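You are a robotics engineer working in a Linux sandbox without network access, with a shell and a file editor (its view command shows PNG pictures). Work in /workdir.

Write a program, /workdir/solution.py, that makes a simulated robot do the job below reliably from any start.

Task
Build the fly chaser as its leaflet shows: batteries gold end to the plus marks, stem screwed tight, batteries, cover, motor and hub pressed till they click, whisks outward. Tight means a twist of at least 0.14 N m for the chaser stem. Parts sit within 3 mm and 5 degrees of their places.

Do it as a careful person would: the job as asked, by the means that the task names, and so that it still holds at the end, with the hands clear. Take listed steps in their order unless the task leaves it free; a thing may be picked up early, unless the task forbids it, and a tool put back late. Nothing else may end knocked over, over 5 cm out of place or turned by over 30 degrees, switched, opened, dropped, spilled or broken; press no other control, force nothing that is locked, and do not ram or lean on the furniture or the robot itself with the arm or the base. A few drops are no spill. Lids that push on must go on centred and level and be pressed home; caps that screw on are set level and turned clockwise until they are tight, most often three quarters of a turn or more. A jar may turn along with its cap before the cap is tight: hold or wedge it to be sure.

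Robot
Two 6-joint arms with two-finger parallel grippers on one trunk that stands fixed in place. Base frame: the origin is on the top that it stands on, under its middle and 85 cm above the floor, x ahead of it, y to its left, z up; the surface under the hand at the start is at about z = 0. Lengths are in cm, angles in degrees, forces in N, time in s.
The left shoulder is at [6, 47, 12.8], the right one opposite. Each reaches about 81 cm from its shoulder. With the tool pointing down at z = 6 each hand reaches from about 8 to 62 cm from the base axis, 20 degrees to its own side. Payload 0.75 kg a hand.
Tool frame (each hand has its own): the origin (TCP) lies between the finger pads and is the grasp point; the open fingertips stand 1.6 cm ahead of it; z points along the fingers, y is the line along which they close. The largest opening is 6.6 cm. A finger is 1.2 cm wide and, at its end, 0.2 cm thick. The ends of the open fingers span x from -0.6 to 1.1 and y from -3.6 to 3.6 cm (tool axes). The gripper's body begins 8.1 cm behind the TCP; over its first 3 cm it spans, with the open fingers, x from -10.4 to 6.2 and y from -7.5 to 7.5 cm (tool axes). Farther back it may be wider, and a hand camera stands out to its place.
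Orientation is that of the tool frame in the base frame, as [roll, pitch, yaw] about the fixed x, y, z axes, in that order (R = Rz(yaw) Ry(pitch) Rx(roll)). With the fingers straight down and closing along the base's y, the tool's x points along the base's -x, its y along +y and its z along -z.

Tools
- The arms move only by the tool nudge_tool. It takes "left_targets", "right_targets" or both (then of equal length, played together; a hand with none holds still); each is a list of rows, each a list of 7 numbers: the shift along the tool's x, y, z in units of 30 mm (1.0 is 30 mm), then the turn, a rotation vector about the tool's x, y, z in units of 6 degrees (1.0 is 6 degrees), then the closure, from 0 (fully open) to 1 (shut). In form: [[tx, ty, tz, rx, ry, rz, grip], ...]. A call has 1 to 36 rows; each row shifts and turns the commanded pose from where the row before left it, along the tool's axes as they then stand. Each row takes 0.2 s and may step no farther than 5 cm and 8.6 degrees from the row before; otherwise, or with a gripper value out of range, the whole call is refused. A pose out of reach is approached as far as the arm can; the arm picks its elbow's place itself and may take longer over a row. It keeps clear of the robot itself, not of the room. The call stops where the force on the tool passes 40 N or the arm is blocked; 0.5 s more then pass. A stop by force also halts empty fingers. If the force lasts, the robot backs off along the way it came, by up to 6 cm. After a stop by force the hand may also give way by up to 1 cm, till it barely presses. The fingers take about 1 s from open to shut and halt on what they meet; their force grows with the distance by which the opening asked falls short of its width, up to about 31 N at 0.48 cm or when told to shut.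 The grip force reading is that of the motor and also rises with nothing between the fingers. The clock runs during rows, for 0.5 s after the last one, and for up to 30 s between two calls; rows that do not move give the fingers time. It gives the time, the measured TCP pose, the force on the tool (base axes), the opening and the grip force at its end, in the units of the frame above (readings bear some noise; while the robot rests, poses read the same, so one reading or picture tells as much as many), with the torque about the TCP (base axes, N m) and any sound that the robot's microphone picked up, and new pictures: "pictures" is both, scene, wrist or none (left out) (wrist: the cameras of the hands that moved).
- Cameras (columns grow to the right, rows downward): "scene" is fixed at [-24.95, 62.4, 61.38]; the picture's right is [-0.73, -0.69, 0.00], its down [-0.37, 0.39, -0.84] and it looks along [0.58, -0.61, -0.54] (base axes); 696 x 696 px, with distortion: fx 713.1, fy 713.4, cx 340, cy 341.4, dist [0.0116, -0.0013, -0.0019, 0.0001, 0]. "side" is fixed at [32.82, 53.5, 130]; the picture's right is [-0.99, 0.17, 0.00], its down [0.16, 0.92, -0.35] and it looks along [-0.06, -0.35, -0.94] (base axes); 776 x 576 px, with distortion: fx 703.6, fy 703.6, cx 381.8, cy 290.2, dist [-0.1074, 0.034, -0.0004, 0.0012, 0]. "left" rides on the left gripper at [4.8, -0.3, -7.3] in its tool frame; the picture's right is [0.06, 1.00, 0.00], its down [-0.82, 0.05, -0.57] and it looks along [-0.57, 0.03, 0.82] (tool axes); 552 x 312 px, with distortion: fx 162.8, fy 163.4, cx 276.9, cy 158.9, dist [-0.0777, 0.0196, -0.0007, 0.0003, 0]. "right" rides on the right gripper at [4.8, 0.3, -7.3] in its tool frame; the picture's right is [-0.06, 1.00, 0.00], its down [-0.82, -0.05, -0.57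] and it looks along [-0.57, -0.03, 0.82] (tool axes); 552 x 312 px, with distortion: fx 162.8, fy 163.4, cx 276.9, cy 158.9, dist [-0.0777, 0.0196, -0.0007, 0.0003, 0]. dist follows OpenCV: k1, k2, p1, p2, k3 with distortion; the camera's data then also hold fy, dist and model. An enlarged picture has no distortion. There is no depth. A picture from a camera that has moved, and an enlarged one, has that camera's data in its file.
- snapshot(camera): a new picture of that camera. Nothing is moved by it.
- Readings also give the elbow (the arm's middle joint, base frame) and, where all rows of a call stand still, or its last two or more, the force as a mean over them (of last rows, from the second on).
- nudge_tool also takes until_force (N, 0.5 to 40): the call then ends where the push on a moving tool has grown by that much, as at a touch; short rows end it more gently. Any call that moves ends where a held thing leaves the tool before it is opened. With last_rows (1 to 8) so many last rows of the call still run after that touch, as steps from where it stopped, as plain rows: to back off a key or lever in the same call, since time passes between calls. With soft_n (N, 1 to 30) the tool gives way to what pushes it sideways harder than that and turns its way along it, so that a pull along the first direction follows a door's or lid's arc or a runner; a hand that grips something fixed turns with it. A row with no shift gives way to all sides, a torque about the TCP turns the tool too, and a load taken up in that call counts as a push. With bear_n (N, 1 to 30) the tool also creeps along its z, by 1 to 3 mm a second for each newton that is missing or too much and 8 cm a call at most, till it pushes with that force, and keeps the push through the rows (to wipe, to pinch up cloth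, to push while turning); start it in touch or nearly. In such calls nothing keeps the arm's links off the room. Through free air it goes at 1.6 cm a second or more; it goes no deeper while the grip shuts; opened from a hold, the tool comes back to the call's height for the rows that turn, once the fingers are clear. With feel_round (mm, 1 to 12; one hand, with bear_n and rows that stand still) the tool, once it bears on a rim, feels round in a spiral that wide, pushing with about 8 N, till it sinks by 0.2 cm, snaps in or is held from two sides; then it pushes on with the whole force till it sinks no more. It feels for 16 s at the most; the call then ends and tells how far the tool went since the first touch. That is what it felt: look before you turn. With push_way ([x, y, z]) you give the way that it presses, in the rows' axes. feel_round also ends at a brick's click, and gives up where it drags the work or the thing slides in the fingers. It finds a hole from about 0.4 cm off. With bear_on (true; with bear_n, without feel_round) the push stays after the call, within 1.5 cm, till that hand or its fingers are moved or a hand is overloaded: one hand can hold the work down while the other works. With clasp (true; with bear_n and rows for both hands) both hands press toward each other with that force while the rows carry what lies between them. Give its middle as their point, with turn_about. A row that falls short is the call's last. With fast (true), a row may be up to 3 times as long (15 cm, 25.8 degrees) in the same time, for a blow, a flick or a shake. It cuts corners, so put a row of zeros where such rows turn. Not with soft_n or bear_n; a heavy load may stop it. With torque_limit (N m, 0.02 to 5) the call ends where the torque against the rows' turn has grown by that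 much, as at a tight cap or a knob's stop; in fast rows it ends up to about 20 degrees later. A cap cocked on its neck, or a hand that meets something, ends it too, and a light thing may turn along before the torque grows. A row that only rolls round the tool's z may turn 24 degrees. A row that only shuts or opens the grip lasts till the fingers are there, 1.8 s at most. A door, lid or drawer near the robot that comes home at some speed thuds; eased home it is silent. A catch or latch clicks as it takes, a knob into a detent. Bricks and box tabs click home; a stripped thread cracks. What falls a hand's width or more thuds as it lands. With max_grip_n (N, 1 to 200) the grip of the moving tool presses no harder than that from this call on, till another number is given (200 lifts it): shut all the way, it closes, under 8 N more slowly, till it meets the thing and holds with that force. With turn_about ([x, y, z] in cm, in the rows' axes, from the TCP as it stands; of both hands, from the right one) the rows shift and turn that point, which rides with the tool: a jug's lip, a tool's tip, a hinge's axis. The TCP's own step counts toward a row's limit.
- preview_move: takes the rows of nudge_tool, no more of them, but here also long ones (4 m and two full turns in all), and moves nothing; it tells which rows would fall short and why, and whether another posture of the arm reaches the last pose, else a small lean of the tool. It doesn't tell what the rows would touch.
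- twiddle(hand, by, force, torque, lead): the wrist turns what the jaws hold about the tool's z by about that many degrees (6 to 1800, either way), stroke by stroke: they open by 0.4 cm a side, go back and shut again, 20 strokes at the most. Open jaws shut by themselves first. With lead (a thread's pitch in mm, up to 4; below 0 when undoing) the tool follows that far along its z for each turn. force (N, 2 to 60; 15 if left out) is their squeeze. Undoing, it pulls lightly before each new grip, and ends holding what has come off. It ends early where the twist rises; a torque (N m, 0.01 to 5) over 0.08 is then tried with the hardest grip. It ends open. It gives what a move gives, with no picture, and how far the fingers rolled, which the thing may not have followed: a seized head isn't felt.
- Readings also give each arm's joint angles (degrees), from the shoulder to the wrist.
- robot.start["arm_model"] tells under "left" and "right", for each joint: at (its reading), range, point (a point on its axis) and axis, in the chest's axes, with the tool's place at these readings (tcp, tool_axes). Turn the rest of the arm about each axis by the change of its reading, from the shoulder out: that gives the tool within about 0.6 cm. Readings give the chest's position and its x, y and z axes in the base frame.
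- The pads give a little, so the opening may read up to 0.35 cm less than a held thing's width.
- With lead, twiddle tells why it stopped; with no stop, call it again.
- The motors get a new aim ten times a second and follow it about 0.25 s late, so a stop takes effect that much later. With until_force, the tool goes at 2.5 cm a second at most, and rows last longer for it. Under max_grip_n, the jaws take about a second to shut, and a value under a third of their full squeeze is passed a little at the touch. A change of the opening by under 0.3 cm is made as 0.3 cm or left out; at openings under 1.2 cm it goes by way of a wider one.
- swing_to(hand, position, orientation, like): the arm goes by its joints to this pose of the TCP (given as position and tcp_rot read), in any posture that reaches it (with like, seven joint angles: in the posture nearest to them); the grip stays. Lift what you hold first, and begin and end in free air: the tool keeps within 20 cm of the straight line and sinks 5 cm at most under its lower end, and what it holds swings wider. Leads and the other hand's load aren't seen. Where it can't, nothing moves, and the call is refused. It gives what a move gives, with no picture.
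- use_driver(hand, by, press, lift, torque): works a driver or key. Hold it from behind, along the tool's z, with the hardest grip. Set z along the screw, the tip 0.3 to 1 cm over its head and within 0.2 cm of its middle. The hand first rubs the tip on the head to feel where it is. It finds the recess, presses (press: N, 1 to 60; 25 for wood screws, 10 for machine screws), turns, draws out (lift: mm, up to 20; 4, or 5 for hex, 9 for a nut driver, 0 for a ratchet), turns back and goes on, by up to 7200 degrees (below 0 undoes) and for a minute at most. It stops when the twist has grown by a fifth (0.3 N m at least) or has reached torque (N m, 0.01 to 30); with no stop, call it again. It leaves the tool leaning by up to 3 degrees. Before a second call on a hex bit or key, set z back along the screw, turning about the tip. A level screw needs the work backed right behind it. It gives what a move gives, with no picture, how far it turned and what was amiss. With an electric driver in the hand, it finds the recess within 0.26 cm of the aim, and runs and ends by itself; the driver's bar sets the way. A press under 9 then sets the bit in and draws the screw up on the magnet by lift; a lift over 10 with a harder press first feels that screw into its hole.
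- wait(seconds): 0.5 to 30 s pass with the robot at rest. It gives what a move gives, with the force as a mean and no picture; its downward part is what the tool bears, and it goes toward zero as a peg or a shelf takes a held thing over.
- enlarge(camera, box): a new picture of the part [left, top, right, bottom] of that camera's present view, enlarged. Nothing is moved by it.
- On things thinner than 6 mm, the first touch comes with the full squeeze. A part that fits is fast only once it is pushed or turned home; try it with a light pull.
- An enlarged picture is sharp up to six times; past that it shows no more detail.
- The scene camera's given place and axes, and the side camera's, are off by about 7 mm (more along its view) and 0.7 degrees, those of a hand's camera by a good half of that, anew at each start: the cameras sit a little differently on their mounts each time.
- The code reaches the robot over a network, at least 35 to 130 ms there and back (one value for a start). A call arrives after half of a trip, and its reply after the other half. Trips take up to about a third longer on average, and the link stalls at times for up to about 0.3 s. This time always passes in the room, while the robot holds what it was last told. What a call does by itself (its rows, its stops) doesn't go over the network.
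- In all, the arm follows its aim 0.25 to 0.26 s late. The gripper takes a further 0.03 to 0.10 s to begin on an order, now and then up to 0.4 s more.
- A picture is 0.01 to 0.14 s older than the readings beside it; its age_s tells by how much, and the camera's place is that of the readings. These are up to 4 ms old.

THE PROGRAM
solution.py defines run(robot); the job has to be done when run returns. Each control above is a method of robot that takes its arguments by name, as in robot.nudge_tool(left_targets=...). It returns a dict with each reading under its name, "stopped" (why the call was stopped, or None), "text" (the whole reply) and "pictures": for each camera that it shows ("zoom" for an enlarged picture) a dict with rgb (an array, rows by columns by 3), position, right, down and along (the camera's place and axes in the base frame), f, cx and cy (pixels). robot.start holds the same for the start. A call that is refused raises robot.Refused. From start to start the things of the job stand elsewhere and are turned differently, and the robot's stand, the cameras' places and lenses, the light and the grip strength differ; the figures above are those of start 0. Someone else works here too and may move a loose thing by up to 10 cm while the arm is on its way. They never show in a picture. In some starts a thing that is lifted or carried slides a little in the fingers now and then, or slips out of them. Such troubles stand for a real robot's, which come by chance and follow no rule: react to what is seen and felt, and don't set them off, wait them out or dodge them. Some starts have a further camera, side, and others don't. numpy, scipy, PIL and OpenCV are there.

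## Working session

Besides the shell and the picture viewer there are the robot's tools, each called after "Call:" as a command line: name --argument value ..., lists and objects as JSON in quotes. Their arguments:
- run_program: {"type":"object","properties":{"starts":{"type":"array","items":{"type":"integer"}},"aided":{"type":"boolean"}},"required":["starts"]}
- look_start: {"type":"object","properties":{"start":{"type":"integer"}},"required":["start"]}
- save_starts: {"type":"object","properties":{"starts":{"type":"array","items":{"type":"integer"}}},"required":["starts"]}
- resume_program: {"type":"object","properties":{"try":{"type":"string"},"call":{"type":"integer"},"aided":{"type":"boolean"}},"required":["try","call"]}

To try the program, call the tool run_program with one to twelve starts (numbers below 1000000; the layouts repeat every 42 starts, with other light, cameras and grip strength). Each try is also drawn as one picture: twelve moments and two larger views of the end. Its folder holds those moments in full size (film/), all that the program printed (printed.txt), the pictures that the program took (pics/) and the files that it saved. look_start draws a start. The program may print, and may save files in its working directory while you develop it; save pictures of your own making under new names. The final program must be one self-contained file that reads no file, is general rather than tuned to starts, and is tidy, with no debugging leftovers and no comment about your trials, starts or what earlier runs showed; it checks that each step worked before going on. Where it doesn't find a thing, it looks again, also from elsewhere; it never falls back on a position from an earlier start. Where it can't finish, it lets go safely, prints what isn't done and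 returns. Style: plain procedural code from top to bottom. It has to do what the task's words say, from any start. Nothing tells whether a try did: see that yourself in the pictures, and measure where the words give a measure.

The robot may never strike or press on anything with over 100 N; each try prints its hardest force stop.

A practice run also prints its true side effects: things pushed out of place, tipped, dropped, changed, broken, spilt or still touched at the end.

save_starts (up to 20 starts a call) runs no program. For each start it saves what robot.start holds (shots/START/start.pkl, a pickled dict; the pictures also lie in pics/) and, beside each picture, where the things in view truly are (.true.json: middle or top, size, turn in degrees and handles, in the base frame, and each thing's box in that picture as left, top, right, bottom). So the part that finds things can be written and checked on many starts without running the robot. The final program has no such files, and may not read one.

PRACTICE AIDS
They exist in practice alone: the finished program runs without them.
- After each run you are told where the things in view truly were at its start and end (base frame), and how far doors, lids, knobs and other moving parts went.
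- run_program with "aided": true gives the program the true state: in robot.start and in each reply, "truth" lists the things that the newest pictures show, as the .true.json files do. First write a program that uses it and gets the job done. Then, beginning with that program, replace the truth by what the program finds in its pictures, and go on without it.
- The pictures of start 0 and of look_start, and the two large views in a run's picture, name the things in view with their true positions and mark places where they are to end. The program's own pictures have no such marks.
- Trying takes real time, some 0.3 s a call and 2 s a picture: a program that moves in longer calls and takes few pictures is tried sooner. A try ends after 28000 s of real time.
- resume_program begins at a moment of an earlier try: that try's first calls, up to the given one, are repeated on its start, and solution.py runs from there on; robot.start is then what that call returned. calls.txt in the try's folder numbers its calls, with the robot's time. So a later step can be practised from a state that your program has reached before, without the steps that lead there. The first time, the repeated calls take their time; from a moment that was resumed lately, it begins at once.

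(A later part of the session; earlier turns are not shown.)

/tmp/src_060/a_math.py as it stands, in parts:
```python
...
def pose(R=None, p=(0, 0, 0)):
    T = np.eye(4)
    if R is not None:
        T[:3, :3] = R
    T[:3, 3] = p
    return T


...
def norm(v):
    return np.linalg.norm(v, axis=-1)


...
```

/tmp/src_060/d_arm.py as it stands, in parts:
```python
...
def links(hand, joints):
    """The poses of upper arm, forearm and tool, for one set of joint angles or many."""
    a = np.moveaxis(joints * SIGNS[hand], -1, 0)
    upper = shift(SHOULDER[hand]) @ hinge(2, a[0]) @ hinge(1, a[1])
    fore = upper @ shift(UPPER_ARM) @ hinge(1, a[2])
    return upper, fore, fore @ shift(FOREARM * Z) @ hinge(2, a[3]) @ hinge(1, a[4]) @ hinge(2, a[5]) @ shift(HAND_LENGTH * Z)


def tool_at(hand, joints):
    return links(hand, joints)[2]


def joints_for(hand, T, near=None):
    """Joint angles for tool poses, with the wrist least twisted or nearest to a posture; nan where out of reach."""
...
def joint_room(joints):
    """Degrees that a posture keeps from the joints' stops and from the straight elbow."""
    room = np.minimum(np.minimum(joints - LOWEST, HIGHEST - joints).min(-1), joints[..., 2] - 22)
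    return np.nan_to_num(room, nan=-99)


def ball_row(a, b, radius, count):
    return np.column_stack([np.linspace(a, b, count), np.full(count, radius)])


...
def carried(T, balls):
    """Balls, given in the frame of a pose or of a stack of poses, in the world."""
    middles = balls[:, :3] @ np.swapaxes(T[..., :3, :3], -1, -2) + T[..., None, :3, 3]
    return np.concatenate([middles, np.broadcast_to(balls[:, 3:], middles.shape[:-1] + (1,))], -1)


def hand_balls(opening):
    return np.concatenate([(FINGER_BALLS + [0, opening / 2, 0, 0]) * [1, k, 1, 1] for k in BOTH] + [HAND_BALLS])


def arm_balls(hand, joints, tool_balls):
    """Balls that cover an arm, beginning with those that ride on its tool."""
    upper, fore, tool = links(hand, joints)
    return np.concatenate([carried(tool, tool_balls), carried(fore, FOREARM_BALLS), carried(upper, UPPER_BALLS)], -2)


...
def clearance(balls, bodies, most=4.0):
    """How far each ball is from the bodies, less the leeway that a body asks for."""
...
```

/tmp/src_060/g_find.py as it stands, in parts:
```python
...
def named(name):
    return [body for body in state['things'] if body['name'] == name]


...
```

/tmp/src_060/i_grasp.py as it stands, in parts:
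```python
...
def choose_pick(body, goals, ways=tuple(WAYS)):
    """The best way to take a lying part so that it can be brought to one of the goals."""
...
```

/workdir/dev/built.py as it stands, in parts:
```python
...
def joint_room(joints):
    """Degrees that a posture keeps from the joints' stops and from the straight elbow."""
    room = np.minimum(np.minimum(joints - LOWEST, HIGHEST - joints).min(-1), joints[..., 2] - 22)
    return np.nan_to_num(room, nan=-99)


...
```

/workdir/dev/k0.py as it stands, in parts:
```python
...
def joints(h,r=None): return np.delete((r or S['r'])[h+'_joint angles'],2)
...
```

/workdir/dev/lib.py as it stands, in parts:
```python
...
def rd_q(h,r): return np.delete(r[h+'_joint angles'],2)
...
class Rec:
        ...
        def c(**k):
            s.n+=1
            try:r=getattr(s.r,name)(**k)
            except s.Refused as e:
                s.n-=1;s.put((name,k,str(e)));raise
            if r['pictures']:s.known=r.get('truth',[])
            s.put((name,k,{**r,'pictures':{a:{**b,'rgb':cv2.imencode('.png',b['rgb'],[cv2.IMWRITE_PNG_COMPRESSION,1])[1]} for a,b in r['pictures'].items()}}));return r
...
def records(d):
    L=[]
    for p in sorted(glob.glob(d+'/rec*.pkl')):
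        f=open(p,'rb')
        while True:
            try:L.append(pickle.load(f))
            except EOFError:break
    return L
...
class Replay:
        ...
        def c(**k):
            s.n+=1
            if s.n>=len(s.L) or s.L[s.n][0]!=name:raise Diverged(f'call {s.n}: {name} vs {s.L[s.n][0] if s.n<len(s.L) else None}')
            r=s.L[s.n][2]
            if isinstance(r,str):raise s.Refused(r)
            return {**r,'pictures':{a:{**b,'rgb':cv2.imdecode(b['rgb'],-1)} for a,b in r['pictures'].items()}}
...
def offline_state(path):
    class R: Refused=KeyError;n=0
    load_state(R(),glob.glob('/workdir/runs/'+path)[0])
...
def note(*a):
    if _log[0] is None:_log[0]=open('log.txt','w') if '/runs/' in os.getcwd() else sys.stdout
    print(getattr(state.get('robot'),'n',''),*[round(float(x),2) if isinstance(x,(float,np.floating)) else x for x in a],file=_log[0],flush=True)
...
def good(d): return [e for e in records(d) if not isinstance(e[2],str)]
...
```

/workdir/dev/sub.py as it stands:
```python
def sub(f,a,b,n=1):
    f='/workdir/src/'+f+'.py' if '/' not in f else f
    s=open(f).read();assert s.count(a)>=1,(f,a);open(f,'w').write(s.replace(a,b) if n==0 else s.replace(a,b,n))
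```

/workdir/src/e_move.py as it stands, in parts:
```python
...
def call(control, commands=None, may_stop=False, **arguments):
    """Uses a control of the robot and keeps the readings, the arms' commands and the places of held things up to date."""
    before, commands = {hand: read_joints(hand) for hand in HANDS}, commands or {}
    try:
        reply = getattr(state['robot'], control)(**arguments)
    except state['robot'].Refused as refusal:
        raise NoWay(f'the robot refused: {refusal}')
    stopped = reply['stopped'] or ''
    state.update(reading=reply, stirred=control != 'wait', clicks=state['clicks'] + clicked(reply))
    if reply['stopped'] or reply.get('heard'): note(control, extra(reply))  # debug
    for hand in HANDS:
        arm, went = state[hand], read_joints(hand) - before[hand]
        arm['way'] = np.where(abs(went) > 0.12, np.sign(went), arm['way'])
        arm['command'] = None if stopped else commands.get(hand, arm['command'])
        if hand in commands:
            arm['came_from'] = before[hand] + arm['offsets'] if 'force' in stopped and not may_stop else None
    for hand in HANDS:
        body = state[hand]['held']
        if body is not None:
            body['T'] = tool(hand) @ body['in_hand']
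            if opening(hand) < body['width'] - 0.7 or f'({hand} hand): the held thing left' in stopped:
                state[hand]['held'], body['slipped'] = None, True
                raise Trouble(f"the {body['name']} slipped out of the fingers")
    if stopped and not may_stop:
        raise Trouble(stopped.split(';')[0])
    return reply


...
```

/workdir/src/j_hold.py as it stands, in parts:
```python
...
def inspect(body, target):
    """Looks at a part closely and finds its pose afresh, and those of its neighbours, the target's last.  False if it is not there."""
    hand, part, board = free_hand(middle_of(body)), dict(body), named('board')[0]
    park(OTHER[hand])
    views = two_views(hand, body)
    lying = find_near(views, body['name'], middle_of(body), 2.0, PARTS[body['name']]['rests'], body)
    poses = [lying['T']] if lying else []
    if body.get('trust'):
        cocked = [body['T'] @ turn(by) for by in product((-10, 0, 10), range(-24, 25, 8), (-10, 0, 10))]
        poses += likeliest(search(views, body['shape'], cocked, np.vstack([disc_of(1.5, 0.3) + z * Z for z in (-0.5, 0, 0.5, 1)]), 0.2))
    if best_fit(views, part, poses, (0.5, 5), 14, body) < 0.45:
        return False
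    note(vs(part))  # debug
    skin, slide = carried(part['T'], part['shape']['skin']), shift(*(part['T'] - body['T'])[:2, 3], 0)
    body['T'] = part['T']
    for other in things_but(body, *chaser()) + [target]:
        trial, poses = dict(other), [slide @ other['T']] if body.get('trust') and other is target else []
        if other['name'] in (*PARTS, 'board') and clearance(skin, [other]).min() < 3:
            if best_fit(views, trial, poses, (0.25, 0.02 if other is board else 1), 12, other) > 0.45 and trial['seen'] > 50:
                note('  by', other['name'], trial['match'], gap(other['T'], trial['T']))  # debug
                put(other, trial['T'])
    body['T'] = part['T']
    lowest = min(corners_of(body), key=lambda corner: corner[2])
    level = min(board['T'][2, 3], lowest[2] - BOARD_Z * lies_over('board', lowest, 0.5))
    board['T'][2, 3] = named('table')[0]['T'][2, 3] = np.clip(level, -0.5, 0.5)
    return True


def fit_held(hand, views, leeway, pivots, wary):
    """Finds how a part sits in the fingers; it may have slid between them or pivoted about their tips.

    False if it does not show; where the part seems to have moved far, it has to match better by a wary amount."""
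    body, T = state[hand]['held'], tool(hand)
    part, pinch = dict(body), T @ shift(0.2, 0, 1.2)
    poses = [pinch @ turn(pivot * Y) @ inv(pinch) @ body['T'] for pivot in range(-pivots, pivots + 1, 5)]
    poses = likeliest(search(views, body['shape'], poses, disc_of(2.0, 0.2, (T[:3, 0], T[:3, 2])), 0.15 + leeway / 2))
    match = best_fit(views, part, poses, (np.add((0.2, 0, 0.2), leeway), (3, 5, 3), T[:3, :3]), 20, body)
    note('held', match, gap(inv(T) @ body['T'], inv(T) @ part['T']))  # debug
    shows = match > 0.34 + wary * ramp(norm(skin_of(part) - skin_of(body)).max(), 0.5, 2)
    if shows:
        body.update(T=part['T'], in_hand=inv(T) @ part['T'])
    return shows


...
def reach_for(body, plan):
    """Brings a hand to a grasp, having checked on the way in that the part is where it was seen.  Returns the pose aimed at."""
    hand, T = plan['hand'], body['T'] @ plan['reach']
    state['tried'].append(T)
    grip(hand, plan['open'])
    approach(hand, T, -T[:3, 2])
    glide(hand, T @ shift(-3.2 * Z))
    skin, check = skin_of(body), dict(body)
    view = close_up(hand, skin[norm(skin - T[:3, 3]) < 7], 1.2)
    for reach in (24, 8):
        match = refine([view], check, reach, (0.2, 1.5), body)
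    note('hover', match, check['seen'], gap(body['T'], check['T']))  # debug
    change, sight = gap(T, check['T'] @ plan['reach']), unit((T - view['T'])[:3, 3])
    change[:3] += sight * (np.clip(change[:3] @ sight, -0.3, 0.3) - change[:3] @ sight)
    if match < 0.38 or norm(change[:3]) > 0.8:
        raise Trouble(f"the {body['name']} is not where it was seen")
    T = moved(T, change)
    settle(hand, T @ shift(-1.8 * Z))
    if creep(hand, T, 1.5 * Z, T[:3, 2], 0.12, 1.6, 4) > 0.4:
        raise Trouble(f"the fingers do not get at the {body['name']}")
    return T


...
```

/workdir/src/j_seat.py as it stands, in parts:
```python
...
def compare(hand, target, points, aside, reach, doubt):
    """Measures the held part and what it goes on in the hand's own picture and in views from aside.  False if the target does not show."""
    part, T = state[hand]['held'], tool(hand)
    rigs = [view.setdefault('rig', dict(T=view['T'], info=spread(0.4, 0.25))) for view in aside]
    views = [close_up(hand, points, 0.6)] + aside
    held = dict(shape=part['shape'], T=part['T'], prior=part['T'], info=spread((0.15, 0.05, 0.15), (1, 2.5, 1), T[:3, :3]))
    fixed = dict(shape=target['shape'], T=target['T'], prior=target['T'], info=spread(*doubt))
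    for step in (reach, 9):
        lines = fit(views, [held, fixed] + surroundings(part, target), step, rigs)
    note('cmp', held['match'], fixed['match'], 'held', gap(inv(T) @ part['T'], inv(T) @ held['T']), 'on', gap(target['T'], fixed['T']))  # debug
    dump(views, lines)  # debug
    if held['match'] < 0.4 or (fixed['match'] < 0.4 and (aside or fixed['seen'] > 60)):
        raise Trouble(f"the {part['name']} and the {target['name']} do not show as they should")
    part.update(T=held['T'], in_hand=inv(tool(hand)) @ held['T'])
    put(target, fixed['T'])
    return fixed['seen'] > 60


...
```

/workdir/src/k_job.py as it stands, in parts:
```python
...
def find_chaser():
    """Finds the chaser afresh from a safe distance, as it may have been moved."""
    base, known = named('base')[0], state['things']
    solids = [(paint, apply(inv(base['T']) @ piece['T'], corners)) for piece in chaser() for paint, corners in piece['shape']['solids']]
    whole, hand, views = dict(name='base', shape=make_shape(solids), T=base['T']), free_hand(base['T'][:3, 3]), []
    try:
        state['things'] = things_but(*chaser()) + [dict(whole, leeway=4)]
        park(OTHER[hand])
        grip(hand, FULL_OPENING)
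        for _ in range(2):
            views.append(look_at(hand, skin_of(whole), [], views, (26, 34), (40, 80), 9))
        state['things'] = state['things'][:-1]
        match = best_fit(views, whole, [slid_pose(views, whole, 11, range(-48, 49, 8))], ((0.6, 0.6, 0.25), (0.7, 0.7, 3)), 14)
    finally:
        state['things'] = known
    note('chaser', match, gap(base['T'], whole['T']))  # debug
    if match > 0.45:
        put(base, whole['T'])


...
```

```bash
cd /workdir; cat > /tmp/a.py <<'EOF'
exec(open('/workdir/dev/lib.py').read())
L=records('/workdir/runs/060_start19')
for i in (188,189):print(L[i][2]['text'][:700]);print([k for k in L[i][2]])
offline_state('060_start19/ck_0176*')
h='left'
for q in ([2.4,-26.7,143.7,-0.9,79.3,-64.3],[-8.55,-30.0,150,8.7,71.2,-135.6]):
    q=np.array(q);B=arm_balls(h,q,hand_balls(3.2));c=clearance(B[:-13],named('trunk'),9);print(c.min(),c.argmin(),tool_at(h,q)[:3,3],cdist(B[:-13,:3],B[-5:,:3]).min())
# largest elbow angles reached in any run, and gaps between command and reading
for d in sorted(glob.glob('/workdir/runs/0[56][089]_*')):
    L=good(d);E=[(e[2][h+'_joint angles'][3],h,i) for i,e in enumerate(L) if 'left_position' in e[2] for h in HANDS]
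    odd={e[2]['text'].split('\n')[0][:150] for e in L if e[0]=='nudge_tool' and 'short' in e[2]['text'].split('\n')[0]}
    print(d[14:],max(E),len(odd),list(odd)[:1])
EOF
python3 /tmp/a.py
```

```text
t: 187.3
left_position: [18.99, 46.72, 9.49]
left_tcp_rot: [-165.5, -7.7, 112.1]
left_force: [4.9, -0.9, 0.2]
left_ft_torque: [0.09, 0.14, 0.1]
left_opening: 3.19
left_grip_force: 0.1
left_joint angles: [2.4, -26.7, 0.0, 143.7, -0.9, 79.3, -64.3]
left_elbow: [-2.1, 47.3, 42.31]
left hand out of reach, approached as far as the arm can: row 14 (row 14: the arm would meet the robot's body; short by 0.3 cm and 6.0 degrees)
right_position: [24.67, -37.93, 29.89]
right_tcp_rot: [-176.8, 3.0, -177.8]
right_force: [1.1, 1.0, 0.0]
right_ft_torque: [0.04, -0.02, 0.1]
right_opening: 6.61
right_grip_force: 0.0
right_joint angles: [30.0, -27.8, 0.0, 102.9, -4.4, 103.7, 26.8]
right_elbow: [-1.49, -51.41, 
['stopped', 'text', 't', 'left_position', 'left_tcp_rot', 'left_force', 'left_ft_torque', 'left_opening', 'left_grip_force', 'left_joint angles', 'left_elbow', 'left hand out of reach, approached as far as the arm can', 'right_position', 'right_tcp_rot', 'right_force', 'right_ft_torque', 'right_opening', 'right_grip_force', 'right_joint angles', 'right_elbow', "left joints allow a turn about the tool's z of", 'chest position', 'chest axes', 'truth', 'pictures']
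t: 188.1
left_position: [18.98, 46.72, 9.48]
left_tcp_rot: [-165.5, -7.7, 112.1]
left_force: [5.6, -0.9, 0.7]
left_ft_torque: [0.1, 0.05, 0.05]
left_opening: 3.19
left_grip_force: 0.0
left_joint angles: [2.4, -26.7, 0.0, 143.7, -0.9, 79.3, -64.3]
left_elbow: [-2.1, 47.3, 42.31]
left hand out of reach, approached as far as the arm can: row 1 (row 1: the arm would meet the robot's body; short by 0.5 cm and 6.0 degrees)
right_position: [24.67, -37.93, 29.89]
right_tcp_rot: [-176.8, 3.0, -177.8]
right_force: [1.4, 1.0, 0.9]
right_ft_torque: [0.06, -0.04, 0.08]
right_opening: 6.61
right_grip_force: 0.0
right_joint angles: [30.0, -27.8, 0.0, 102.9, -4.4, 103.7, 26.8]
right_elbow: [-1.49, -51.41, 4
['stopped', 'text', 't', 'left_position', 'left_tcp_rot', 'left_force', 'left_ft_torque', 'left_opening', 'left_grip_force', 'left_joint angles', 'left_elbow', 'left hand out of reach, approached as far as the arm can', 'right_position', 'right_tcp_rot', 'right_force', 'right_ft_torque', 'right_opening', 'right_grip_force', 'right_joint angles', 'right_elbow', "left joints allow a turn about the tool's z of", 'chest position', 'chest axes', 'truth', 'pictures']
3.630793 3 [18.97 46.77  9.48] 17.06592622069361
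2.675967 72 [18.65 46.01  7.35] 17.06381905993133
050_start0 (103.4, 'left', 43) 0 []
058_start0 (140.8, 'left', 120) 0 []
058_start24 (140.8, 'left', 219) 0 []
058_start28 (138.6, 'right', 706) 0 []
058_start35 (150.1, 'left', 201) 0 []
058_start4 (145.2, 'left', 238) 0 []
058_start7 (139.5, 'right', 371) 0 []
058_start8 (138.8, 'left', 371) 0 []
058_start9 (153.9, 'left', 203) 0 []
059_start1 (143.6, 'left', 372) 0 []
059_start10 (151.6, 'left', 207) 0 []
059_start11 (146.9, 'left', 370) 0 []
059_start12 (134.8, 'right', 1063) 0 []
059_start3 (139.3, 'left', 199) 0 []
059_start5 (143.1, 'left', 125) 0 []
059_start6 (136.3, 'left', 520) 0 []
059_start7 (139.6, 'right', 317) 0 []
060_start1 (149.7, 'left', 125) 0 []
060_start14 (130.9, 'left', 1006) 0 []
060_start15 (141.0, 'left', 293) 0 []
060_start16 (143.3, 'left', 944) 0 []
060_start17 (143.6, 'left', 927) 0 []
060_start18 (147.5, 'left', 265) 0 []
060_start19 (147.3, 'left', 321) 0 []
060_start6 (138.4, 'right', 949) 0 []
```

```bash
cd /workdir; cat > /tmp/a.py <<'EOF'
exec(open('/workdir/dev/lib.py').read())
keys={}
for d in sorted(glob.glob('/workdir/runs/058_*')+glob.glob('/workdir/runs/059_*')+glob.glob('/workdir/runs/060_*')):
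    R=records(d);n=0
    for e in R:
        if isinstance(e[2],str):
            keys.setdefault(e[0]+':'+e[2][:60],[]).append(d[14:]);continue
        for k in e[2]:
            if 'out of reach' in k:
                h=k.split()[0];print(d[14:],n,k[:12],e[2][k][:110],e[2][h+'_joint angles'])
            keys.setdefault(k,[]).append(d[14:])
        n+=1
for k,v in keys.items():print(len(v),k,v[0])
EOF
python3 /tmp/a.py | cut -c1-220 | tail -90
```

```text
3 4.29 times; it has an f, cx and cy of its own 059_start1
3 4.52 times; it has an f, cx and cy of its own 059_start1
1 4.83 times; it has an f, cx and cy of its own 059_start1
4 3.67 times; it has an f, cx and cy of its own 059_start1
3 1.15 times; it has an f, cx and cy of its own 059_start1
3 1.16 times; it has an f, cx and cy of its own 059_start1
10 3.80 times; it has an f, cx and cy of its own 059_start10
2 4.77 times; it has an f, cx and cy of its own 059_start10
1 5.07 times; it has an f, cx and cy of its own 059_start11
1 5.26 times; it has an f, cx and cy of its own 059_start11
1 4.30 times; it has an f, cx and cy of its own 059_start11
3 1.10 times; it has an f, cx and cy of its own 059_start11
4 3.50 times; it has an f, cx and cy of its own 059_start11
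1 5.03 times; it has an f, cx and cy of its own 059_start11
4 3.79 times; it has an f, cx and cy of its own 059_start11
6 4.04 times; it has an f, cx and cy of its own 059_start12
8 1.33 times; it has an f, cx and cy of its own 059_start12
1 5.42 times; it has an f, cx and cy of its own 059_start12
3 3.97 times; it has an f, cx and cy of its own 059_start12
4 4.01 times; it has an f, cx and cy of its own 059_start12
2 4.10 times; it has an f, cx and cy of its own 059_start12
3 stopped in row 33 (right hand) 059_start12
1 0.96 times; it has an f, cx and cy of its own 059_start12
3 3.84 times; it has an f, cx and cy of its own 059_start12
3 4.55 times; it has an f, cx and cy of its own 059_start3
4 stopped in row 33 (left hand) 059_start3
1 0.97 times; it has an f, cx and cy of its own 059_start3
1 4.68 times; it has an f, cx and cy of its own 059_start3
1 5.23 times; it has an f, cx and cy of its own 059_start3
3 4.82 times; it has an f, cx and cy of its own 059_start3
1 1.00 times; it has an f, cx and cy of its own 059_start3
5 1.12 times; it has an f, cx and cy of its own 059_start3
3 1.09 times; it has an f, cx and cy of its own 059_start3
1 0.98 times; it has an f, cx and cy of its own 059_start3
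3 1.03 times; it has an f, cx and cy of its own 059_start3
5 3.64 times; it has an f, cx and cy of its own 059_start5
1 stopped in row 36 (left hand) 059_start5
1 1.02 times; it has an f, cx and cy of its own 059_start5
4 1.01 times; it has an f, cx and cy of its own 059_start5
1 5.15 times; it has an f, cx and cy of its own 059_start5
1 5.39 times; it has an f, cx and cy of its own 059_start5
2 4.35 times; it has an f, cx and cy of its own 059_start5
1 4.94 times; it has an f, cx and cy of its own 059_start6
1 5.01 times; it has an f, cx and cy of its own 059_start6
4 3.71 times; it has an f, cx and cy of its own 059_start6
1 4.21 times; it has an f, cx and cy of its own 059_start6
2 4.27 times; it has an f, cx and cy of its own 059_start6
1 4.22 times; it has an f, cx and cy of its own 059_start6
1 4.09 times; it has an f, cx and cy of its own 059_start7
4 4.54 times; it has an f, cx and cy of its own 059_start7
1 4.42 times; it has an f, cx and cy of its own 059_start7
2 5.28 times; it has an f, cx and cy of its own 059_start7
1 4.89 times; it has an f, cx and cy of its own 059_start7
1 stopped in row 26 (left hand) 060_start1
2 4.87 times; it has an f, cx and cy of its own 060_start1
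2 5.51 times; it has an f, cx and cy of its own 060_start1
1 1.04 times; it has an f, cx and cy of its own 060_start14
1 stopped in row 29 (left hand) 060_start14
3 3.81 times; it has an f, cx and cy of its own 060_start14
1 5.76 times; it has an f, cx and cy of its own 060_start15
2 3.96 times; it has an f, cx and cy of its own 060_start15
1 5.22 times; it has an f, cx and cy of its own 060_start15
2 3.98 times; it has an f, cx and cy of its own 060_start15
1 4.14 times; it has an f, cx and cy of its own 060_start15
1 4.86 times; it has an f, cx and cy of its own 060_start16
1 4.74 times; it has an f, cx and cy of its own 060_start16
1 5.64 times; it has an f, cx and cy of its own 060_start16
1 5.00 times; it has an f, cx and cy of its own 060_start16
7 1.55 times; it has an f, cx and cy of its own 060_start16
2 5.08 times; it has an f, cx and cy of its own 060_start17
3 5.18 times; it has an f, cx and cy of its own 060_start18
2 4.02 times; it has an f, cx and cy of its own 060_start18
1 5.20 times; it has an f, cx and cy of its own 060_start18
1 5.25 times; it has an f, cx and cy of its own 060_start18
1 4.67 times; it has an f, cx and cy of its own 060_start18
1 5.02 times; it has an f, cx and cy of its own 060_start18
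15 left hand out of reach, approached as far as the arm can 060_start19
1 5.36 times; it has an f, cx and cy of its own 060_start19
10 nudge_tool:row 1 steps farther than a row can; nothing moved 060_start19
1 5.12 times; it has an f, cx and cy of its own 060_start19
1 4.99 times; it has an f, cx and cy of its own 060_start19
1 4.48 times; it has an f, cx and cy of its own 060_start19
1 stopped in row 27 (left hand) 060_start19
1 stopped in row 2 (left hand) 060_start19
1 stopped in row 1 (left hand) 060_start19
1 4.65 times; it has an f, cx and cy of its own 060_start19
1 5.24 times; it has an f, cx and cy of its own 060_start19
1 4.90 times; it has an f, cx and cy of its own 060_start6
1 stopped in row 30 (left hand) 060_start6
1 4.60 times; it has an f, cx and cy of its own 060_start6
```

```bash
cd /workdir; python3 /tmp/a.py | grep -v 'times; it has\|stopped in row' | cut -c1-200 | awk '!/^060_start19 / || NR%4==0' | head -50
```

```text
060_start19 208 left hand ou row 8 (row 8: the arm would meet the robot's body; short by 0.5 cm and 6.0 degrees) [0.5, -30.6, 0.0, 145.4, 7.2, 78.2, -90.2]
060_start19 230 left hand ou row 1 (row 1: the arm would meet the robot's body; short by 0.7 cm and 5.0 degrees) [26.2, -26.3, 0.0, 146.7, -11.2, 76.0, 65.8]
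060_start19 254 left hand ou row 1 (row 1: the arm would meet the robot's body; short by 0.5 cm and 5.0 degrees) [-7.6, -30.4, 0.0, 145.6, 5.9, 78.0, -73.4]
26744 stopped 058_start0
26744 text 058_start0
21004 t 058_start0
21004 left_position 058_start0
21004 left_tcp_rot 058_start0
21004 left_force 058_start0
21004 left_ft_torque 058_start0
21004 left_opening 058_start0
21004 left_grip_force 058_start0
21004 left_joint angles 058_start0
21004 left_elbow 058_start0
21004 right_position 058_start0
21004 right_tcp_rot 058_start0
21004 right_force 058_start0
21004 right_ft_torque 058_start0
21004 right_opening 058_start0
21004 right_grip_force 058_start0
21004 right_joint angles 058_start0
21004 right_elbow 058_start0
21004 chest position 058_start0
21004 chest axes 058_start0
26744 truth 058_start0
26744 pictures 058_start0
24 arm_model 058_start0
5893 left_mean force 058_start0
5893 right_mean force 058_start0
7527 left joints allow a turn about the tool's z of 058_start0
4932 right joints allow a turn about the tool's z of 058_start0
120 heard 058_start0
14 swing_to:it found no way there; nothing moved 058_start0
24 taken 058_start0
1480 stops so far 058_start7
1 stopped (left hand) 058_start7
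15 left hand out of reach, approached as far as the arm can 060_start19
10 nudge_tool:row 1 steps farther than a row can; nothing moved 060_start19
```

```bash
cd /workdir; cat > /tmp/a.py <<'EOF'
exec(open('/workdir/dev/lib.py').read())
offline_state('060_start19/ck_0176*')
def info(h,q):
    u,f,T=links(h,q);B=carried(T,HAND_BALLS)
    U=carried(u,ball_row((0,0,0),(0,0,30),3.6,11));D=cdist(B[:,:3],U[:,:3])-B[:,3:]-3.6
    c=clearance(B,named('trunk'),12)
    return f"{q} trunk {c.min():.1f}/{c.argmin()} upper {D.min():.1f}/{np.unravel_index(D.argmin(),D.shape)[0]},{np.unravel_index(D.argmin(),D.shape)[1]} axis {(norm(B[:,:2]-SHOULDER[h][:2])-B[:,3]).min():.1f}",c.min(),D.min()
ok=[]
for d in sorted(glob.glob('/workdir/runs/058_*')+glob.glob('/workdir/runs/059_*')+glob.glob('/workdir/runs/060_*')):
    for e in good(d):
        for h in HANDS:
            if h+'_position' in e[2] and e[2][h+'_joint angles'][3]>138:
                q=rd_q(h,e[2]);s=info(h,q)
                if any('out of reach' in k for k in e[2]):print('STOP',s[0])
                else:ok.append((s[1],s[2],d[14:]+s[0]))
ok=[o for o in set(ok) if not o[2].startswith('060_start19')]
for k in (0,1):
    for o in sorted(ok,key=lambda o:o[k])[:30:5]:print(o[2])
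    print()
EOF
python3 /tmp/a.py | uniq
```

```text
STOP [  2.4 -26.7 143.7  -0.9  79.3 -64.3] trunk 4.2/7 upper 6.9/7,1 axis 8.3
STOP [  0.5 -30.6 145.4   7.2  78.2 -90.2] trunk 2.9/7 upper 6.0/7,1 axis 7.0
STOP [  0.5 -30.6 145.5   7.2  78.1 -90.2] trunk 2.8/7 upper 5.9/7,1 axis 7.0
STOP [ 26.2 -26.3 146.7 -11.2  76.   65.8] trunk 4.1/13 upper 6.7/13,0 axis 8.5
STOP [ 26.2 -26.2 146.7 -11.2  75.9  65.8] trunk 4.1/13 upper 6.7/13,0 axis 8.5
STOP [ -7.6 -30.4 145.6   5.9  78.  -73.4] trunk 3.2/7 upper 6.2/7,1 axis 7.3
STOP [ 32.6 -24.1 147.2 -14.3  74.1 -73.2] trunk 3.1/0 upper 5.4/0,0 axis 7.9
STOP [ 32.6 -24.2 147.2 -14.3  74.1 -73.2] trunk 3.1/0 upper 5.4/0,0 axis 7.9
STOP [ 32.7 -24.2 147.2 -14.3  74.1 -73.2] trunk 3.1/0 upper 5.4/0,0 axis 7.9
058_start9[ 49.4 -17.5 153.9 -14.6  47.8 128.9] trunk 3.0/6 upper 5.8/6,0 axis 9.2
059_start10[ 74.1 -15.5 151.5  -1.5  54.1  -8. ] trunk 4.0/19 upper 6.9/19,0 axis 10.3
059_start10[ 74.2 -16.3 150.7  -1.5  55.7  -7.9] trunk 4.3/19 upper 7.0/19,0 axis 10.5
060_start18[  35.7  -12.   147.5    1.5   43.8 -158.4] trunk 4.6/22 upper 6.8/22,0 axis 10.4
059_start10[ 74.6 -17.3 149.8  -1.5  57.6  -7.5] trunk 4.7/19 upper 7.1/19,0 axis 10.7
058_start9[ 83.5   7.9 139.3  17.9 -32.3  94.1] trunk 4.8/19 upper 18.4/17,2 axis 22.8

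058_start9[ 49.4 -17.5 153.9 -14.6  47.8 128.9] trunk 3.0/6 upper 5.8/6,0 axis 9.2
058_start9[ 49.7 -18.4 152.3 -13.   50.9 128.9] trunk 3.5/6 upper 6.0/6,0 axis 9.6
060_start18[  35.7  -12.7  147.2    1.6   44.8 -158.4] trunk 4.7/22 upper 6.8/22,0 axis 10.4
060_start18[  35.7  -11.9  147.5    0.4   43.2 -157.5] trunk 4.6/22 upper 6.9/22,0 axis 10.5
059_start10[ 74.2 -15.3 151.6  -2.2  53.8  -7.7] trunk 4.0/19 upper 6.9/19,0 axis 10.4
059_start10[ 74.5 -16.8 150.4  -1.5  56.5  -7.6] trunk 4.4/19 upper 7.0/19,0 axis 10.5
```

```bash
cd /workdir; cat > /tmp/e.py <<'EOF'
exec(open('/workdir/dev/sub.py').read())
sub('d_arm','''    """Degrees that a posture keeps from the joints' stops and from the straight elbow."""
    room = np.minimum(np.minimum(joints - LOWEST, HIGHEST - joints).min(-1), joints[..., 2] - 22)
    return np.nan_to_num(room, nan=-99)
''','''    """Degrees that a posture keeps from the joints' stops, from the straight elbow and from folding the hand on to the shoulder."""
    room = np.minimum(np.minimum(joints - LOWEST, HIGHEST - joints).min(-1), joints[..., 2] - 22)
    folded = joints[..., 2] + 0.4 * joints[..., 4] * np.cos(np.radians(joints[..., 3]))
    return np.nan_to_num(np.minimum(room, 176 - folded), nan=-99)
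''')
sub('e_move','''    stopped = reply['stopped'] or ''
''','''    stopped = reply['stopped'] or next((key for key in reply if 'out of reach' in key), '')
''')
EOF
python3 /tmp/e.py; cat > /tmp/a.py <<'EOF'
exec(open('/workdir/dev/lib.py').read())
offline_state('060_start19/ck_0176*')
b=[b for b in named('battery') if not b.get('fixed')][0]
p=choose_pick(b,[named('base')[0]['T']@JOINTS['battery']['seats'][1]]);T=b['T']@p['reach'];print(p['way'],p['cost'],T[:3,2],joints_for('left',T))
for hand in HANDS:
  for x, y, z, tilt in SURVEY[hand]:
    T = pose(rot(-tilt * Y) @ DOWN, (x, y * np.sign(SHOULDER[hand][1]), z));print(joint_room(joints_for(hand,T)))
EOF
python3 /tmp/a.py; sed -n 120,135p runs/060_start18/log.txt | cut -c1-10 >/dev/null; sed -n 5,22p runs/060_start18/log.txt | cut -c1-200; ls runs/060_start18/fit01*
```

```text
relay 47.00046850017546 [-0.33  0.24 -0.91] [ 18.48  -6.02 146.34  -7.6   63.02  -9.08]
21.372650506955836
38.15526267883311
36.90569435167424
38.083976538404244
30.333042870135344
32.94767820047518
39.989746210043705
37.817585683611284
9.218216436025873
15.319993201106655
109 battery  m0.72 d[-1.04  0.18  0.18] yaw -1 tilt 6/6
109   by board 0.65 [ 0.03 -0.11  0.02 -0.01  0.   -0.  ]
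109 misfit [22.49 -1.89 -2.14] 155.22
109 plan left direct 1.01 [-0.2   0.    0.78] [ 0.01  0.1  -1.  ] 1.44 1.8 
114 hover 0.77 124 [-0.05 -0.03  0.05  0.56 -0.02  0.19]
125 creep 190:-13,3/0 164:-10,4/1 154:-4,-5/0 133:0,-6/0 114:0,-5/0 93:3,-3/0 72:5,-1/0 45:5,3/0 29:7,3/0 9:7,1/0 [0.06 0.06 0.1 ]
126 shut 1.29 33.0
129 held 0.69 [ 0.   -0.   -0.04 -0.    0.17  0.18]
129 carry left direct 1.04
132 held 0.38 [-0.51 -0.02  0.71  0.04 -6.04 -1.24]
141 held 0.52 [-0.11  0.11  0.27 -0.02  0.47 -0.9 ]
148 cmp 0.4 0.8 held [ 0.13 -0.1  -0.32  0.    0.15 -0.  ] on [-0.01  0.07  0.23  0.55 -0.43 -0.05]
148 TROUBLE the battery and the base do not show as they should
160 chaser 0.73 [-0.08 -0.03  0.05 -1.13  0.56 -0.15]
161 held 0.38 [-0.4  -0.13  0.43  0.07 -6.6  -0.51]
174 held 0.42 [-0.03 -0.09 -0.02  0.08 -2.59 -2.81]
176 carry left direct 1.71
179 held 0.4 [-0.62 -0.06  0.8   0.14 -8.4   1.84]
runs/060_start18/fit0148_001.jpg
runs/060_start18/fit0194_002.jpg
```

```bash
cd /workdir; sed -n 22,34p runs/060_start18/log.txt | cut -c1-200; python3 -c "
import cv2,numpy as np
a=cv2.imread('runs/060_start18/fit0148_001.jpg');b=cv2.imread('runs/060_start18/fit0194_002.jpg')
import glob;f=sorted(glob.glob('runs/060_start18/fit0*'))[2];c=cv2.imread(f);print(f)
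cv2.imwrite('/tmp/v.png',np.vstack([np.hstack([a,b]),c]))"
```

```text
179 held 0.4 [-0.62 -0.06  0.8   0.14 -8.4   1.84]
188 held 0.5 [ 0.03  0.11 -0.05  0.14  1.96 -1.89]
194 cmp 0.42 0.79 held [ 0.13 -0.11 -0.25  0.06  0.88  4.57] on [ 0.07  0.09  0.17  1.46 -1.01  0.09]
201 cmp 0.49 0.77 held [-0.03 -0.01  0.05 -0.   -0.49  0.19] on [ 0.03 -0.02  0.   -0.77 -0.14  0.11]
206 cmp 0.59 0.72 held [ 0.02 -0.01 -0.    0.   -0.37  0.27] on [-0.03  0.02 -0.03  0.1   0.2   0.15]
211 creep 83:3,7/0 65:2,9/0 30:7,-1/0 26:6,1/0 8:5,2/0 [0.06 0.02 0.05]
214 creep 75:7,3/0 53:-3,8/0 26:-3,2/0 [-0.01 -0.02  0.01]
217 cmp 0.5 0.69 held [-0.01 -0.02  0.    0.    0.28  0.52] on [ 0.01 -0.01 -0.01  0.07 -0.24  0.11]
217 misfit [0.03 0.01 0.66] 1.07
219 creep 46:3,-1/0 36:-4,6/1 [-0.01  0.01 -0.07]
219 push [-0.    0.01 -0.62  0.14  0.27  1.07] [ 2.4 -2.8  2.7]
222 push [ 0.07 -0.06 -0.4  -0.16  0.22  1.06] [-1.5  4.2  6.4]
225 push [ 0.07 -0.05 -0.4  -0.15  0.23  1.07] [-2.6  5.2  8.8]
runs/060_start18/fit0201_003.jpg
```

View /tmp/v.png

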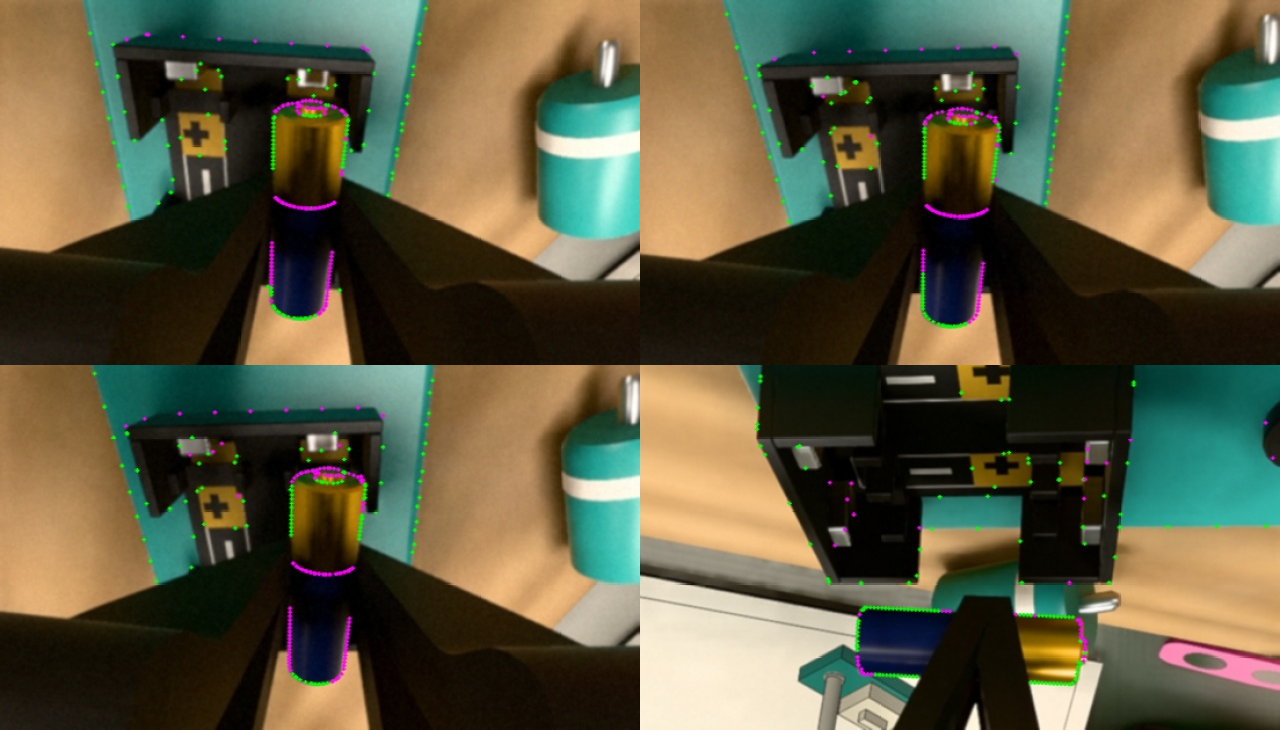

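```bash
cd /workdir; cat > dev/marg.py <<'EOF'
import sys,glob,re,collections,numpy as np
D=collections.defaultdict(list)
for d in sorted(sum((glob.glob('/workdir/runs/'+p+'*') for p in sys.argv[1:]),[])):
    name=None;L=open(d+'/log.txt').read().split('\n')
    for i,l in enumerate(L):
        w=l.split()
        if len(w)<3:continue
        tag=d[16:].replace('_start',':')+'@'+w[0]
        if w[2][0]=='m' and w[2][1:2]=='0':name=w[1];D['inspect '+name].append((float(w[2][1:]),tag))
        if w[1]=='hover':D['hover '+name].append((float(w[2]),tag))
        if w[1]=='held':D['held '+name].append((float(w[2]),tag))
        if w[1]=='cmp':D['cmp held '+name].append((float(w[2]),tag));float(w[3])>0 and D['cmp on '+name].append((float(w[3]),tag))
        if w[1]=='chaser':D['chaser'].append((float(w[2]),tag))
        if w[1]=='mount':D['mount'].append((float(w[3]),tag))
for k in sorted(D):v=sorted(D[k]);print(k,len(v),'med',v[len(v)//2][0],' '.join(f'{m}({t})' for m,t in v[:5]))
EOF
python3 dev/marg.py 058 059 060
```

```text
chaser 111 med 0.65 0.47(9:11@804) 0.49(9:1@452) 0.5(9:11@447) 0.51(0:19@241) 0.52(8:24@200)
cmp held battery 201 med 0.71 0.4(0:18@148) 0.4(8:24@229) 0.41(0:16@287) 0.42(0:18@194) 0.42(8:24@259)
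cmp held cover 108 med 0.72 0.56(0:19@564) 0.56(9:3@286) 0.6(8:9@601) 0.6(9:12@386) 0.62(0:19@570)
cmp held hub 90 med 0.84 0.67(0:19@1059) 0.7(8:0@795) 0.72(0:15@844) 0.75(0:19@1083) 0.75(9:12@843)
cmp held motor 94 med 0.78 0.57(8:28@670) 0.65(9:11@1052) 0.66(9:10@550) 0.67(9:11@1056) 0.67(9:11@1070)
cmp held stem 94 med 0.61 0.46(9:7@443) 0.47(0:15@481) 0.49(8:4@493) 0.49(8:9@679) 0.52(0:19@684)
cmp held whisk 272 med 0.83 0.55(8:4@855) 0.6(8:24@1039) 0.62(8:0@1030) 0.67(0:6@1048) 0.67(8:24@1024)
cmp on battery 201 med 0.7 0.5(9:7@158) 0.58(9:1@390) 0.59(0:19@376) 0.6(8:7@254) 0.6(8:7@341)
cmp on cover 104 med 0.74 0.45(8:4@339) 0.52(8:4@335) 0.53(8:9@446) 0.56(9:12@386) 0.57(8:4@362)
cmp on hub 90 med 0.83 0.42(0:15@816) 0.46(8:28@799) 0.54(8:8@650) 0.57(8:0@795) 0.59(8:28@792)
cmp on motor 94 med 0.61 0.37(8:0@645) 0.45(0:19@863) 0.45(9:7@597) 0.48(9:11@1046) 0.49(8:9@823)
cmp on stem 94 med 0.79 0.61(0:1@401) 0.61(8:9@679) 0.62(0:1@392) 0.62(8:9@705) 0.63(0:14@575)
cmp on whisk 260 med 0.81 0.55(0:19@1237) 0.55(9:6@1748) 0.55(9:6@2033) 0.56(9:6@1575) 0.56(9:6@1626)
held battery 131 med 0.73 0.36(8:28@293) 0.38(0:18@132) 0.38(0:18@161) 0.38(8:28@282) 0.4(0:18@179)
held cover 57 med 0.71 0.56(0:19@561) 0.57(8:9@517) 0.58(9:3@283) 0.59(9:7@355) 0.6(8:9@594)
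held hub 56 med 0.84 0.36(8:9@952) 0.43(0:6@687) 0.54(9:6@664) 0.64(9:5@803) 0.67(8:35@646)
held motor 49 med 0.74 0.38(0:1@537) 0.57(0:1@547) 0.57(8:0@659) 0.57(9:5@637) 0.58(0:19@856)
held stem 50 med 0.64 0.44(8:4@465) 0.5(8:9@672) 0.51(0:19@681) 0.52(8:9@676) 0.53(9:12@463)
held whisk 186 med 0.88 0.36(8:9@1151) 0.56(8:9@1121) 0.56(8:9@1134) 0.67(0:18@848) 0.68(0:14@1025)
hover battery 70 med 0.81 0.03(9:12@113) 0.64(0:16@237) 0.64(0:19@253) 0.66(9:11@313) 0.68(0:19@190)
hover cover 29 med 0.72 0.01(0:19@446) 0.03(0:14@356) 0.55(8:24@307) 0.6(9:7@336) 0.64(8:4@310)
hover hub 49 med 0.86 0.0(0:16@735) 0.42(0:6@672) 0.46(9:6@649) 0.76(8:35@628) 0.78(8:24@792)
hover motor 54 med 0.73 0.48(0:18@664) 0.54(9:11@1094) 0.58(0:15@743) 0.58(8:24@738) 0.65(8:24@636)
hover stem 46 med 0.56 0.44(0:19@736) 0.47(8:24@516) 0.51(0:14@604) 0.51(0:6@448) 0.51(8:8@412)
hover whisk 67 med 0.88 0.7(0:16@1090) 0.7(8:9@1110) 0.72(9:11@1321) 0.73(8:9@1139) 0.77(9:6@772)
inspect battery 116 med 0.7 0.49(0:18@327) 0.51(8:9@262) 0.55(9:11@427) 0.55(9:6@267) 0.56(0:1@254)
inspect cover 52 med 0.71 0.53(0:18@334) 0.55(9:11@583) 0.56(9:7@331) 0.59(0:1@263) 0.61(8:4@305)
inspect hub 69 med 0.79 0.6(0:14@817) 0.62(8:24@867) 0.64(8:24@901) 0.68(9:10@749) 0.68(9:12@870)
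inspect motor 76 med 0.71 0.52(0:15@615) 0.56(9:6@634) 0.58(9:10@594) 0.59(0:18@700) 0.59(8:8@556)
inspect stem 68 med 0.57 0.49(9:7@414) 0.5(0:19@653) 0.5(9:3@348) 0.5(9:5@363) 0.5(9:6@436)
inspect whisk 105 med 0.78 0.48(9:11@1389) 0.49(9:11@1244) 0.51(0:1@957) 0.51(8:28@972) 0.56(8:24@980)
mount 48 med 0.92 0.85(9:11@7) 0.87(8:8@3) 0.89(0:16@3) 0.89(0:17@3) 0.89(0:6@7)
```

```bash
cd /workdir; cat > /tmp/e.py <<'EOF'
exec(open('/workdir/dev/sub.py').read())
sub('j_seat',"if held['match'] < 0.4 or (fixed['match'] < 0.4 and","if held['match'] < 0.33 or (fixed['match'] < 0.35 and")
sub('j_hold',"14, body) < 0.45:\n","14, body) < 0.4:\n        note('absent', part['match'])  # debug\n")
sub('j_hold',"shows = match > 0.34 + wary","shows = match > 0.32 + wary")
sub('j_hold',"if match < 0.38 or","if match < 0.34 or")
sub('k_job',"if match > 0.45:","if match > 0.4:")
EOF
python3 /tmp/e.py; for d in runs/059* runs/060*; do grep END $d/log.txt | sed 's/  */ /g; s/\[ /[/g; s/, / /g' | cut -d' ' -f3- ; done;  for d in runs/060*; do grep -c snap $d/log.txt; done; grep -h twist runs/060_start1[45]/log.txt | cut -c1-100
```

```text
base[22.3 5.1 2.9]/179/0 cover[29.3 -14.1 2.8]/31/0 stem[32.7 -4.0 7.5]/90/0 motor[38.5 -4.7 2.4]/-137/90 hub[16.6 -21.1 1.4]/84/11 whisk[26.1 27.0 1.8]/-85/14 whisk[31.6 41.9 0.8]/93/12
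base[28.2 4.2 2.9]/-72/0 cover[27.2 7.0 5.0]/-72/0 stem[29.6 -0.2 10.1]/-178/0 motor[29.6 -0.2 18.3]/-114/0 hub[29.6 -0.2 20.7]/81/0 whisk[30.9 8.4 21.4]/81/3 whisk[28.3 -8.8 21.4]/-99/3
base[24.3 5.7 2.9]/57/0 cover[22.7 3.2 5.0]/-123/0 stem[26.7 9.6 10.1]/156/0 motor[26.7 9.6 18.3]/91/0 hub[26.7 9.6 20.7]/72/0 whisk[29.4 17.9 21.4]/72/3 whisk[24.1 1.4 21.4]/-108/3
base[35.0 -4.2 2.9]/-173/0 cover[38.0 -3.8 5.0]/-173/0 stem[30.5 -4.8 10.1]/-2/0 motor[30.5 -4.8 18.3]/144/1 hub[30.4 -4.9 20.7]/82/1 whisk[29.2 -13.5 21.2]/-98/4 whisk[31.6 3.7 21.6]/82/1
base[27.3 13.1 2.9]/13/0 cover[24.3 12.4 5.0]/-167/0 stem[31.7 14.1 10.1]/102/0 motor[31.8 14.1 18.3]/-122/1 hub[31.8 14.2 20.7]/133/1 whisk[25.8 20.5 21.4]/133/3 whisk[37.7 7.8 21.5]/-47/3
base[30.2 18.6 2.9]/-133/0 cover[32.2 20.8 5.0]/47/0 stem[27.0 15.3 10.1]/72/0 motor[27.0 15.3 18.3]/-108/0 hub[27.0 15.2 20.7]/35/0 whisk[19.9 10.3 21.4]/-145/3 whisk[34.1 20.2 21.5]/35/2
base[25.4 11.4 2.9]/167/0 cover[28.4 10.7 5.0]/-13/0 stem[21.0 12.5 10.1]/54/0 motor[21.0 12.5 18.3]/-112/1 hub[21.0 12.5 20.7]/77/1 whisk[23.0 20.9 21.4]/77/3 whisk[19.1 4.0 21.4]/-103/3
base[20.1 -12.6 2.7]/163/4 cover[22.8 -13.4 4.9]/164/4 stem[15.2 -11.2 9.5]/-52/4 motor[14.6 -11.3 17.6]/4/4 hub[14.4 -11.3 20.1]/-108/4 whisk[11.6 -19.5 20.5]/-108/6 whisk[17.1 -3.1 21.0]/72/4
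base[22.2 5.2 2.9]/179/0 cover[25.2 5.2 5.0]/-1/0 stem[17.6 5.3 10.1]/-165/0 motor[17.6 5.4 18.3]/-64/1 hub[17.6 5.4 20.7]/-122/1 whisk[13.1 -2.0 21.6]/-122/2 whisk[22.2 12.8 21.3]/58/4
base[35.4 14.1 2.9]/10/0 cover[32.4 13.5 5.0]/11/0 stem[39.9 14.9 10.1]/-146/0 motor[39.9 14.9 18.3]/15/0 hub[39.9 14.9 20.7]/130/0 whisk[34.3 21.6 21.4]/130/3 whisk[45.4 8.2 21.4]/-50/3
base[27.0 20.0 2.9]/169/0 cover[30.0 19.5 5.0]/169/0 stem[22.5 20.9 10.1]/89/0 motor[22.5 20.9 18.3]/-85/0 hub[22.5 20.9 20.7]/-143/0 whisk[15.5 15.8 21.5]/-143/3 whisk[29.5 26.1 21.4]/37/3
base[35.7 0.0 2.9]/-99/0 cover[36.2 2.9 5.0]/81/0 stem[35.0 -4.6 10.1]/111/0 motor[35.0 -4.6 18.3]/-86/0 hub[35.0 -4.6 20.7]/-81/0 whisk[36.4 -13.2 21.4]/-81/3 whisk[33.6 4.0 21.4]/99/3
base[30.4 13.8 2.9]/124/0 cover[32.1 11.3 5.0]/124/0 stem[27.8 17.5 10.1]/80/0 motor[27.8 17.6 18.3]/-110/0 hub[27.8 17.6 20.7]/80/0 whisk[26.3 9.0 21.4]/-100/3 whisk[29.2 26.1 21.4]/80/3
base[29.7 2.7 2.9]/115/0 cover[31.0 0.0 5.0]/115/0 stem[27.7 6.9 10.1]/174/0 motor[27.7 6.9 18.3]/9/0 hub[27.8 6.9 20.7]/-110/0 whisk[30.7 15.1 21.4]/70/3 whisk[24.8 -1.2 21.5]/-110/3
base[22.3 19.1 2.8]/178/2 cover[25.2 18.9 4.9]/178/2 stem[17.5 19.2 9.8]/-69/2 motor[17.3 19.2 18.0]/13/2 hub[17.2 19.2 20.4]/-106/2 whisk[19.6 27.5 21.2]/73/3 whisk[14.7 10.9 21.0]/-106/4
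base[25.2 11.2 2.9]/168/0 cover[28.2 10.6 5.0]/-12/0 stem[20.7 12.2 10.1]/163/0 motor[20.8 12.2 18.3]/-112/0 hub[20.8 12.3 20.7]/77/0 whisk[22.7 20.7 21.3]/77/3 whisk[18.9 3.8 21.5]/-103/2
5
5
5
5
5
5
5
5
621 twist 0.06 0.1 [40.23 14.37 14.76] [6.2, -7.3, 2.9] -105.5
628 twist 0.03 0.11 [40.18 14.49 14.71] [-3.8, 1.8, -1.1] -105.5
635 twist 0.05 0.13 [40.32 14.59 14.68] [-3.5, 1.6, -0.1] -105.5
642 twist 0.0 0.12 [40.26 14.52 14.7 ] [-1.4, 0.5, -0.3] -105.5
649 twist 0.03 0.12 [40.24 14.53 14.69] [0.0, -1.8, 0.5] -105.5
656 twist 0.05 0.13 [40.2  14.53 14.66] [1.8, -4.1, 1.9] -105.5
663 twist 0.23 0.13 [40.28 14.64 14.66] [1.7, -2.6, 1.7] -60.0
545 twist -0.07 0.13 [22.67 20.7  14.35] [1.1, -1.1, 1.4] -105.5
552 twist 0.06 0.12 [22.75 20.76 14.23] [-0.3, -0.3, -0.5] -105.5
559 twist 0.03 0.12 [22.68 20.72 14.17] [3.4, -5.5, 3.1] -105.5
566 twist 0.0 0.11 [22.59 20.72 14.13] [1.5, -2.2, -0.3] -105.5
573 twist -0.02 0.11 [22.6  20.72 14.1 ] [2.0, -2.2, -0.1] -105.5
580 twist -0.02 0.11 [22.58 20.72 14.06] [0.2, -2.9, -0.6] -105.5
587 twist 0.11 0.1 [22.6  20.77 14.05] [-0.9, -0.5, 1.4] -79.7
588 twist 0.32 0.1 [22.61 20.77 14.05] [-0.7, 1.3, -0.3] -81.2
```

```bash
cd /workdir; grep -h twist runs/0[4-6]*/log.txt | awk '$3>0.13{print $3}' | sort -n | tr '\n' ' '; echo; grep -h heard runs/0[4-6]*/log.txt | sed "s/.*'heard': //" | sed 's/[0-9.]\+/N/g' | sort | uniq -c | sort -rn | head; grep -h twist runs/0[56]*/log.txt | awk '$3<=0.13{s+=$3;q+=$3*$3;n++}END{print s/n, sqrt(q/n-s*s/n/n), n}'
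```

```text
0.14 0.14 0.15 0.16 0.16 0.16 0.17 0.18 0.18 0.18 0.19 0.2 0.21 0.22 0.22 0.23 0.23 0.24 0.24 0.26 0.26 0.26 0.27 0.28 0.28 0.28 0.29 0.3 0.3 0.3 0.3 0.31 0.31 0.32 0.32 0.33 0.33 0.35 0.35 0.36 0.38 0.39 0.41 0.41 0.42 
    168 'snap'}
      6 'thud'}
      3 'pop'}
      2 'thud, thud'}
0.0229078 0.0312741 141
```

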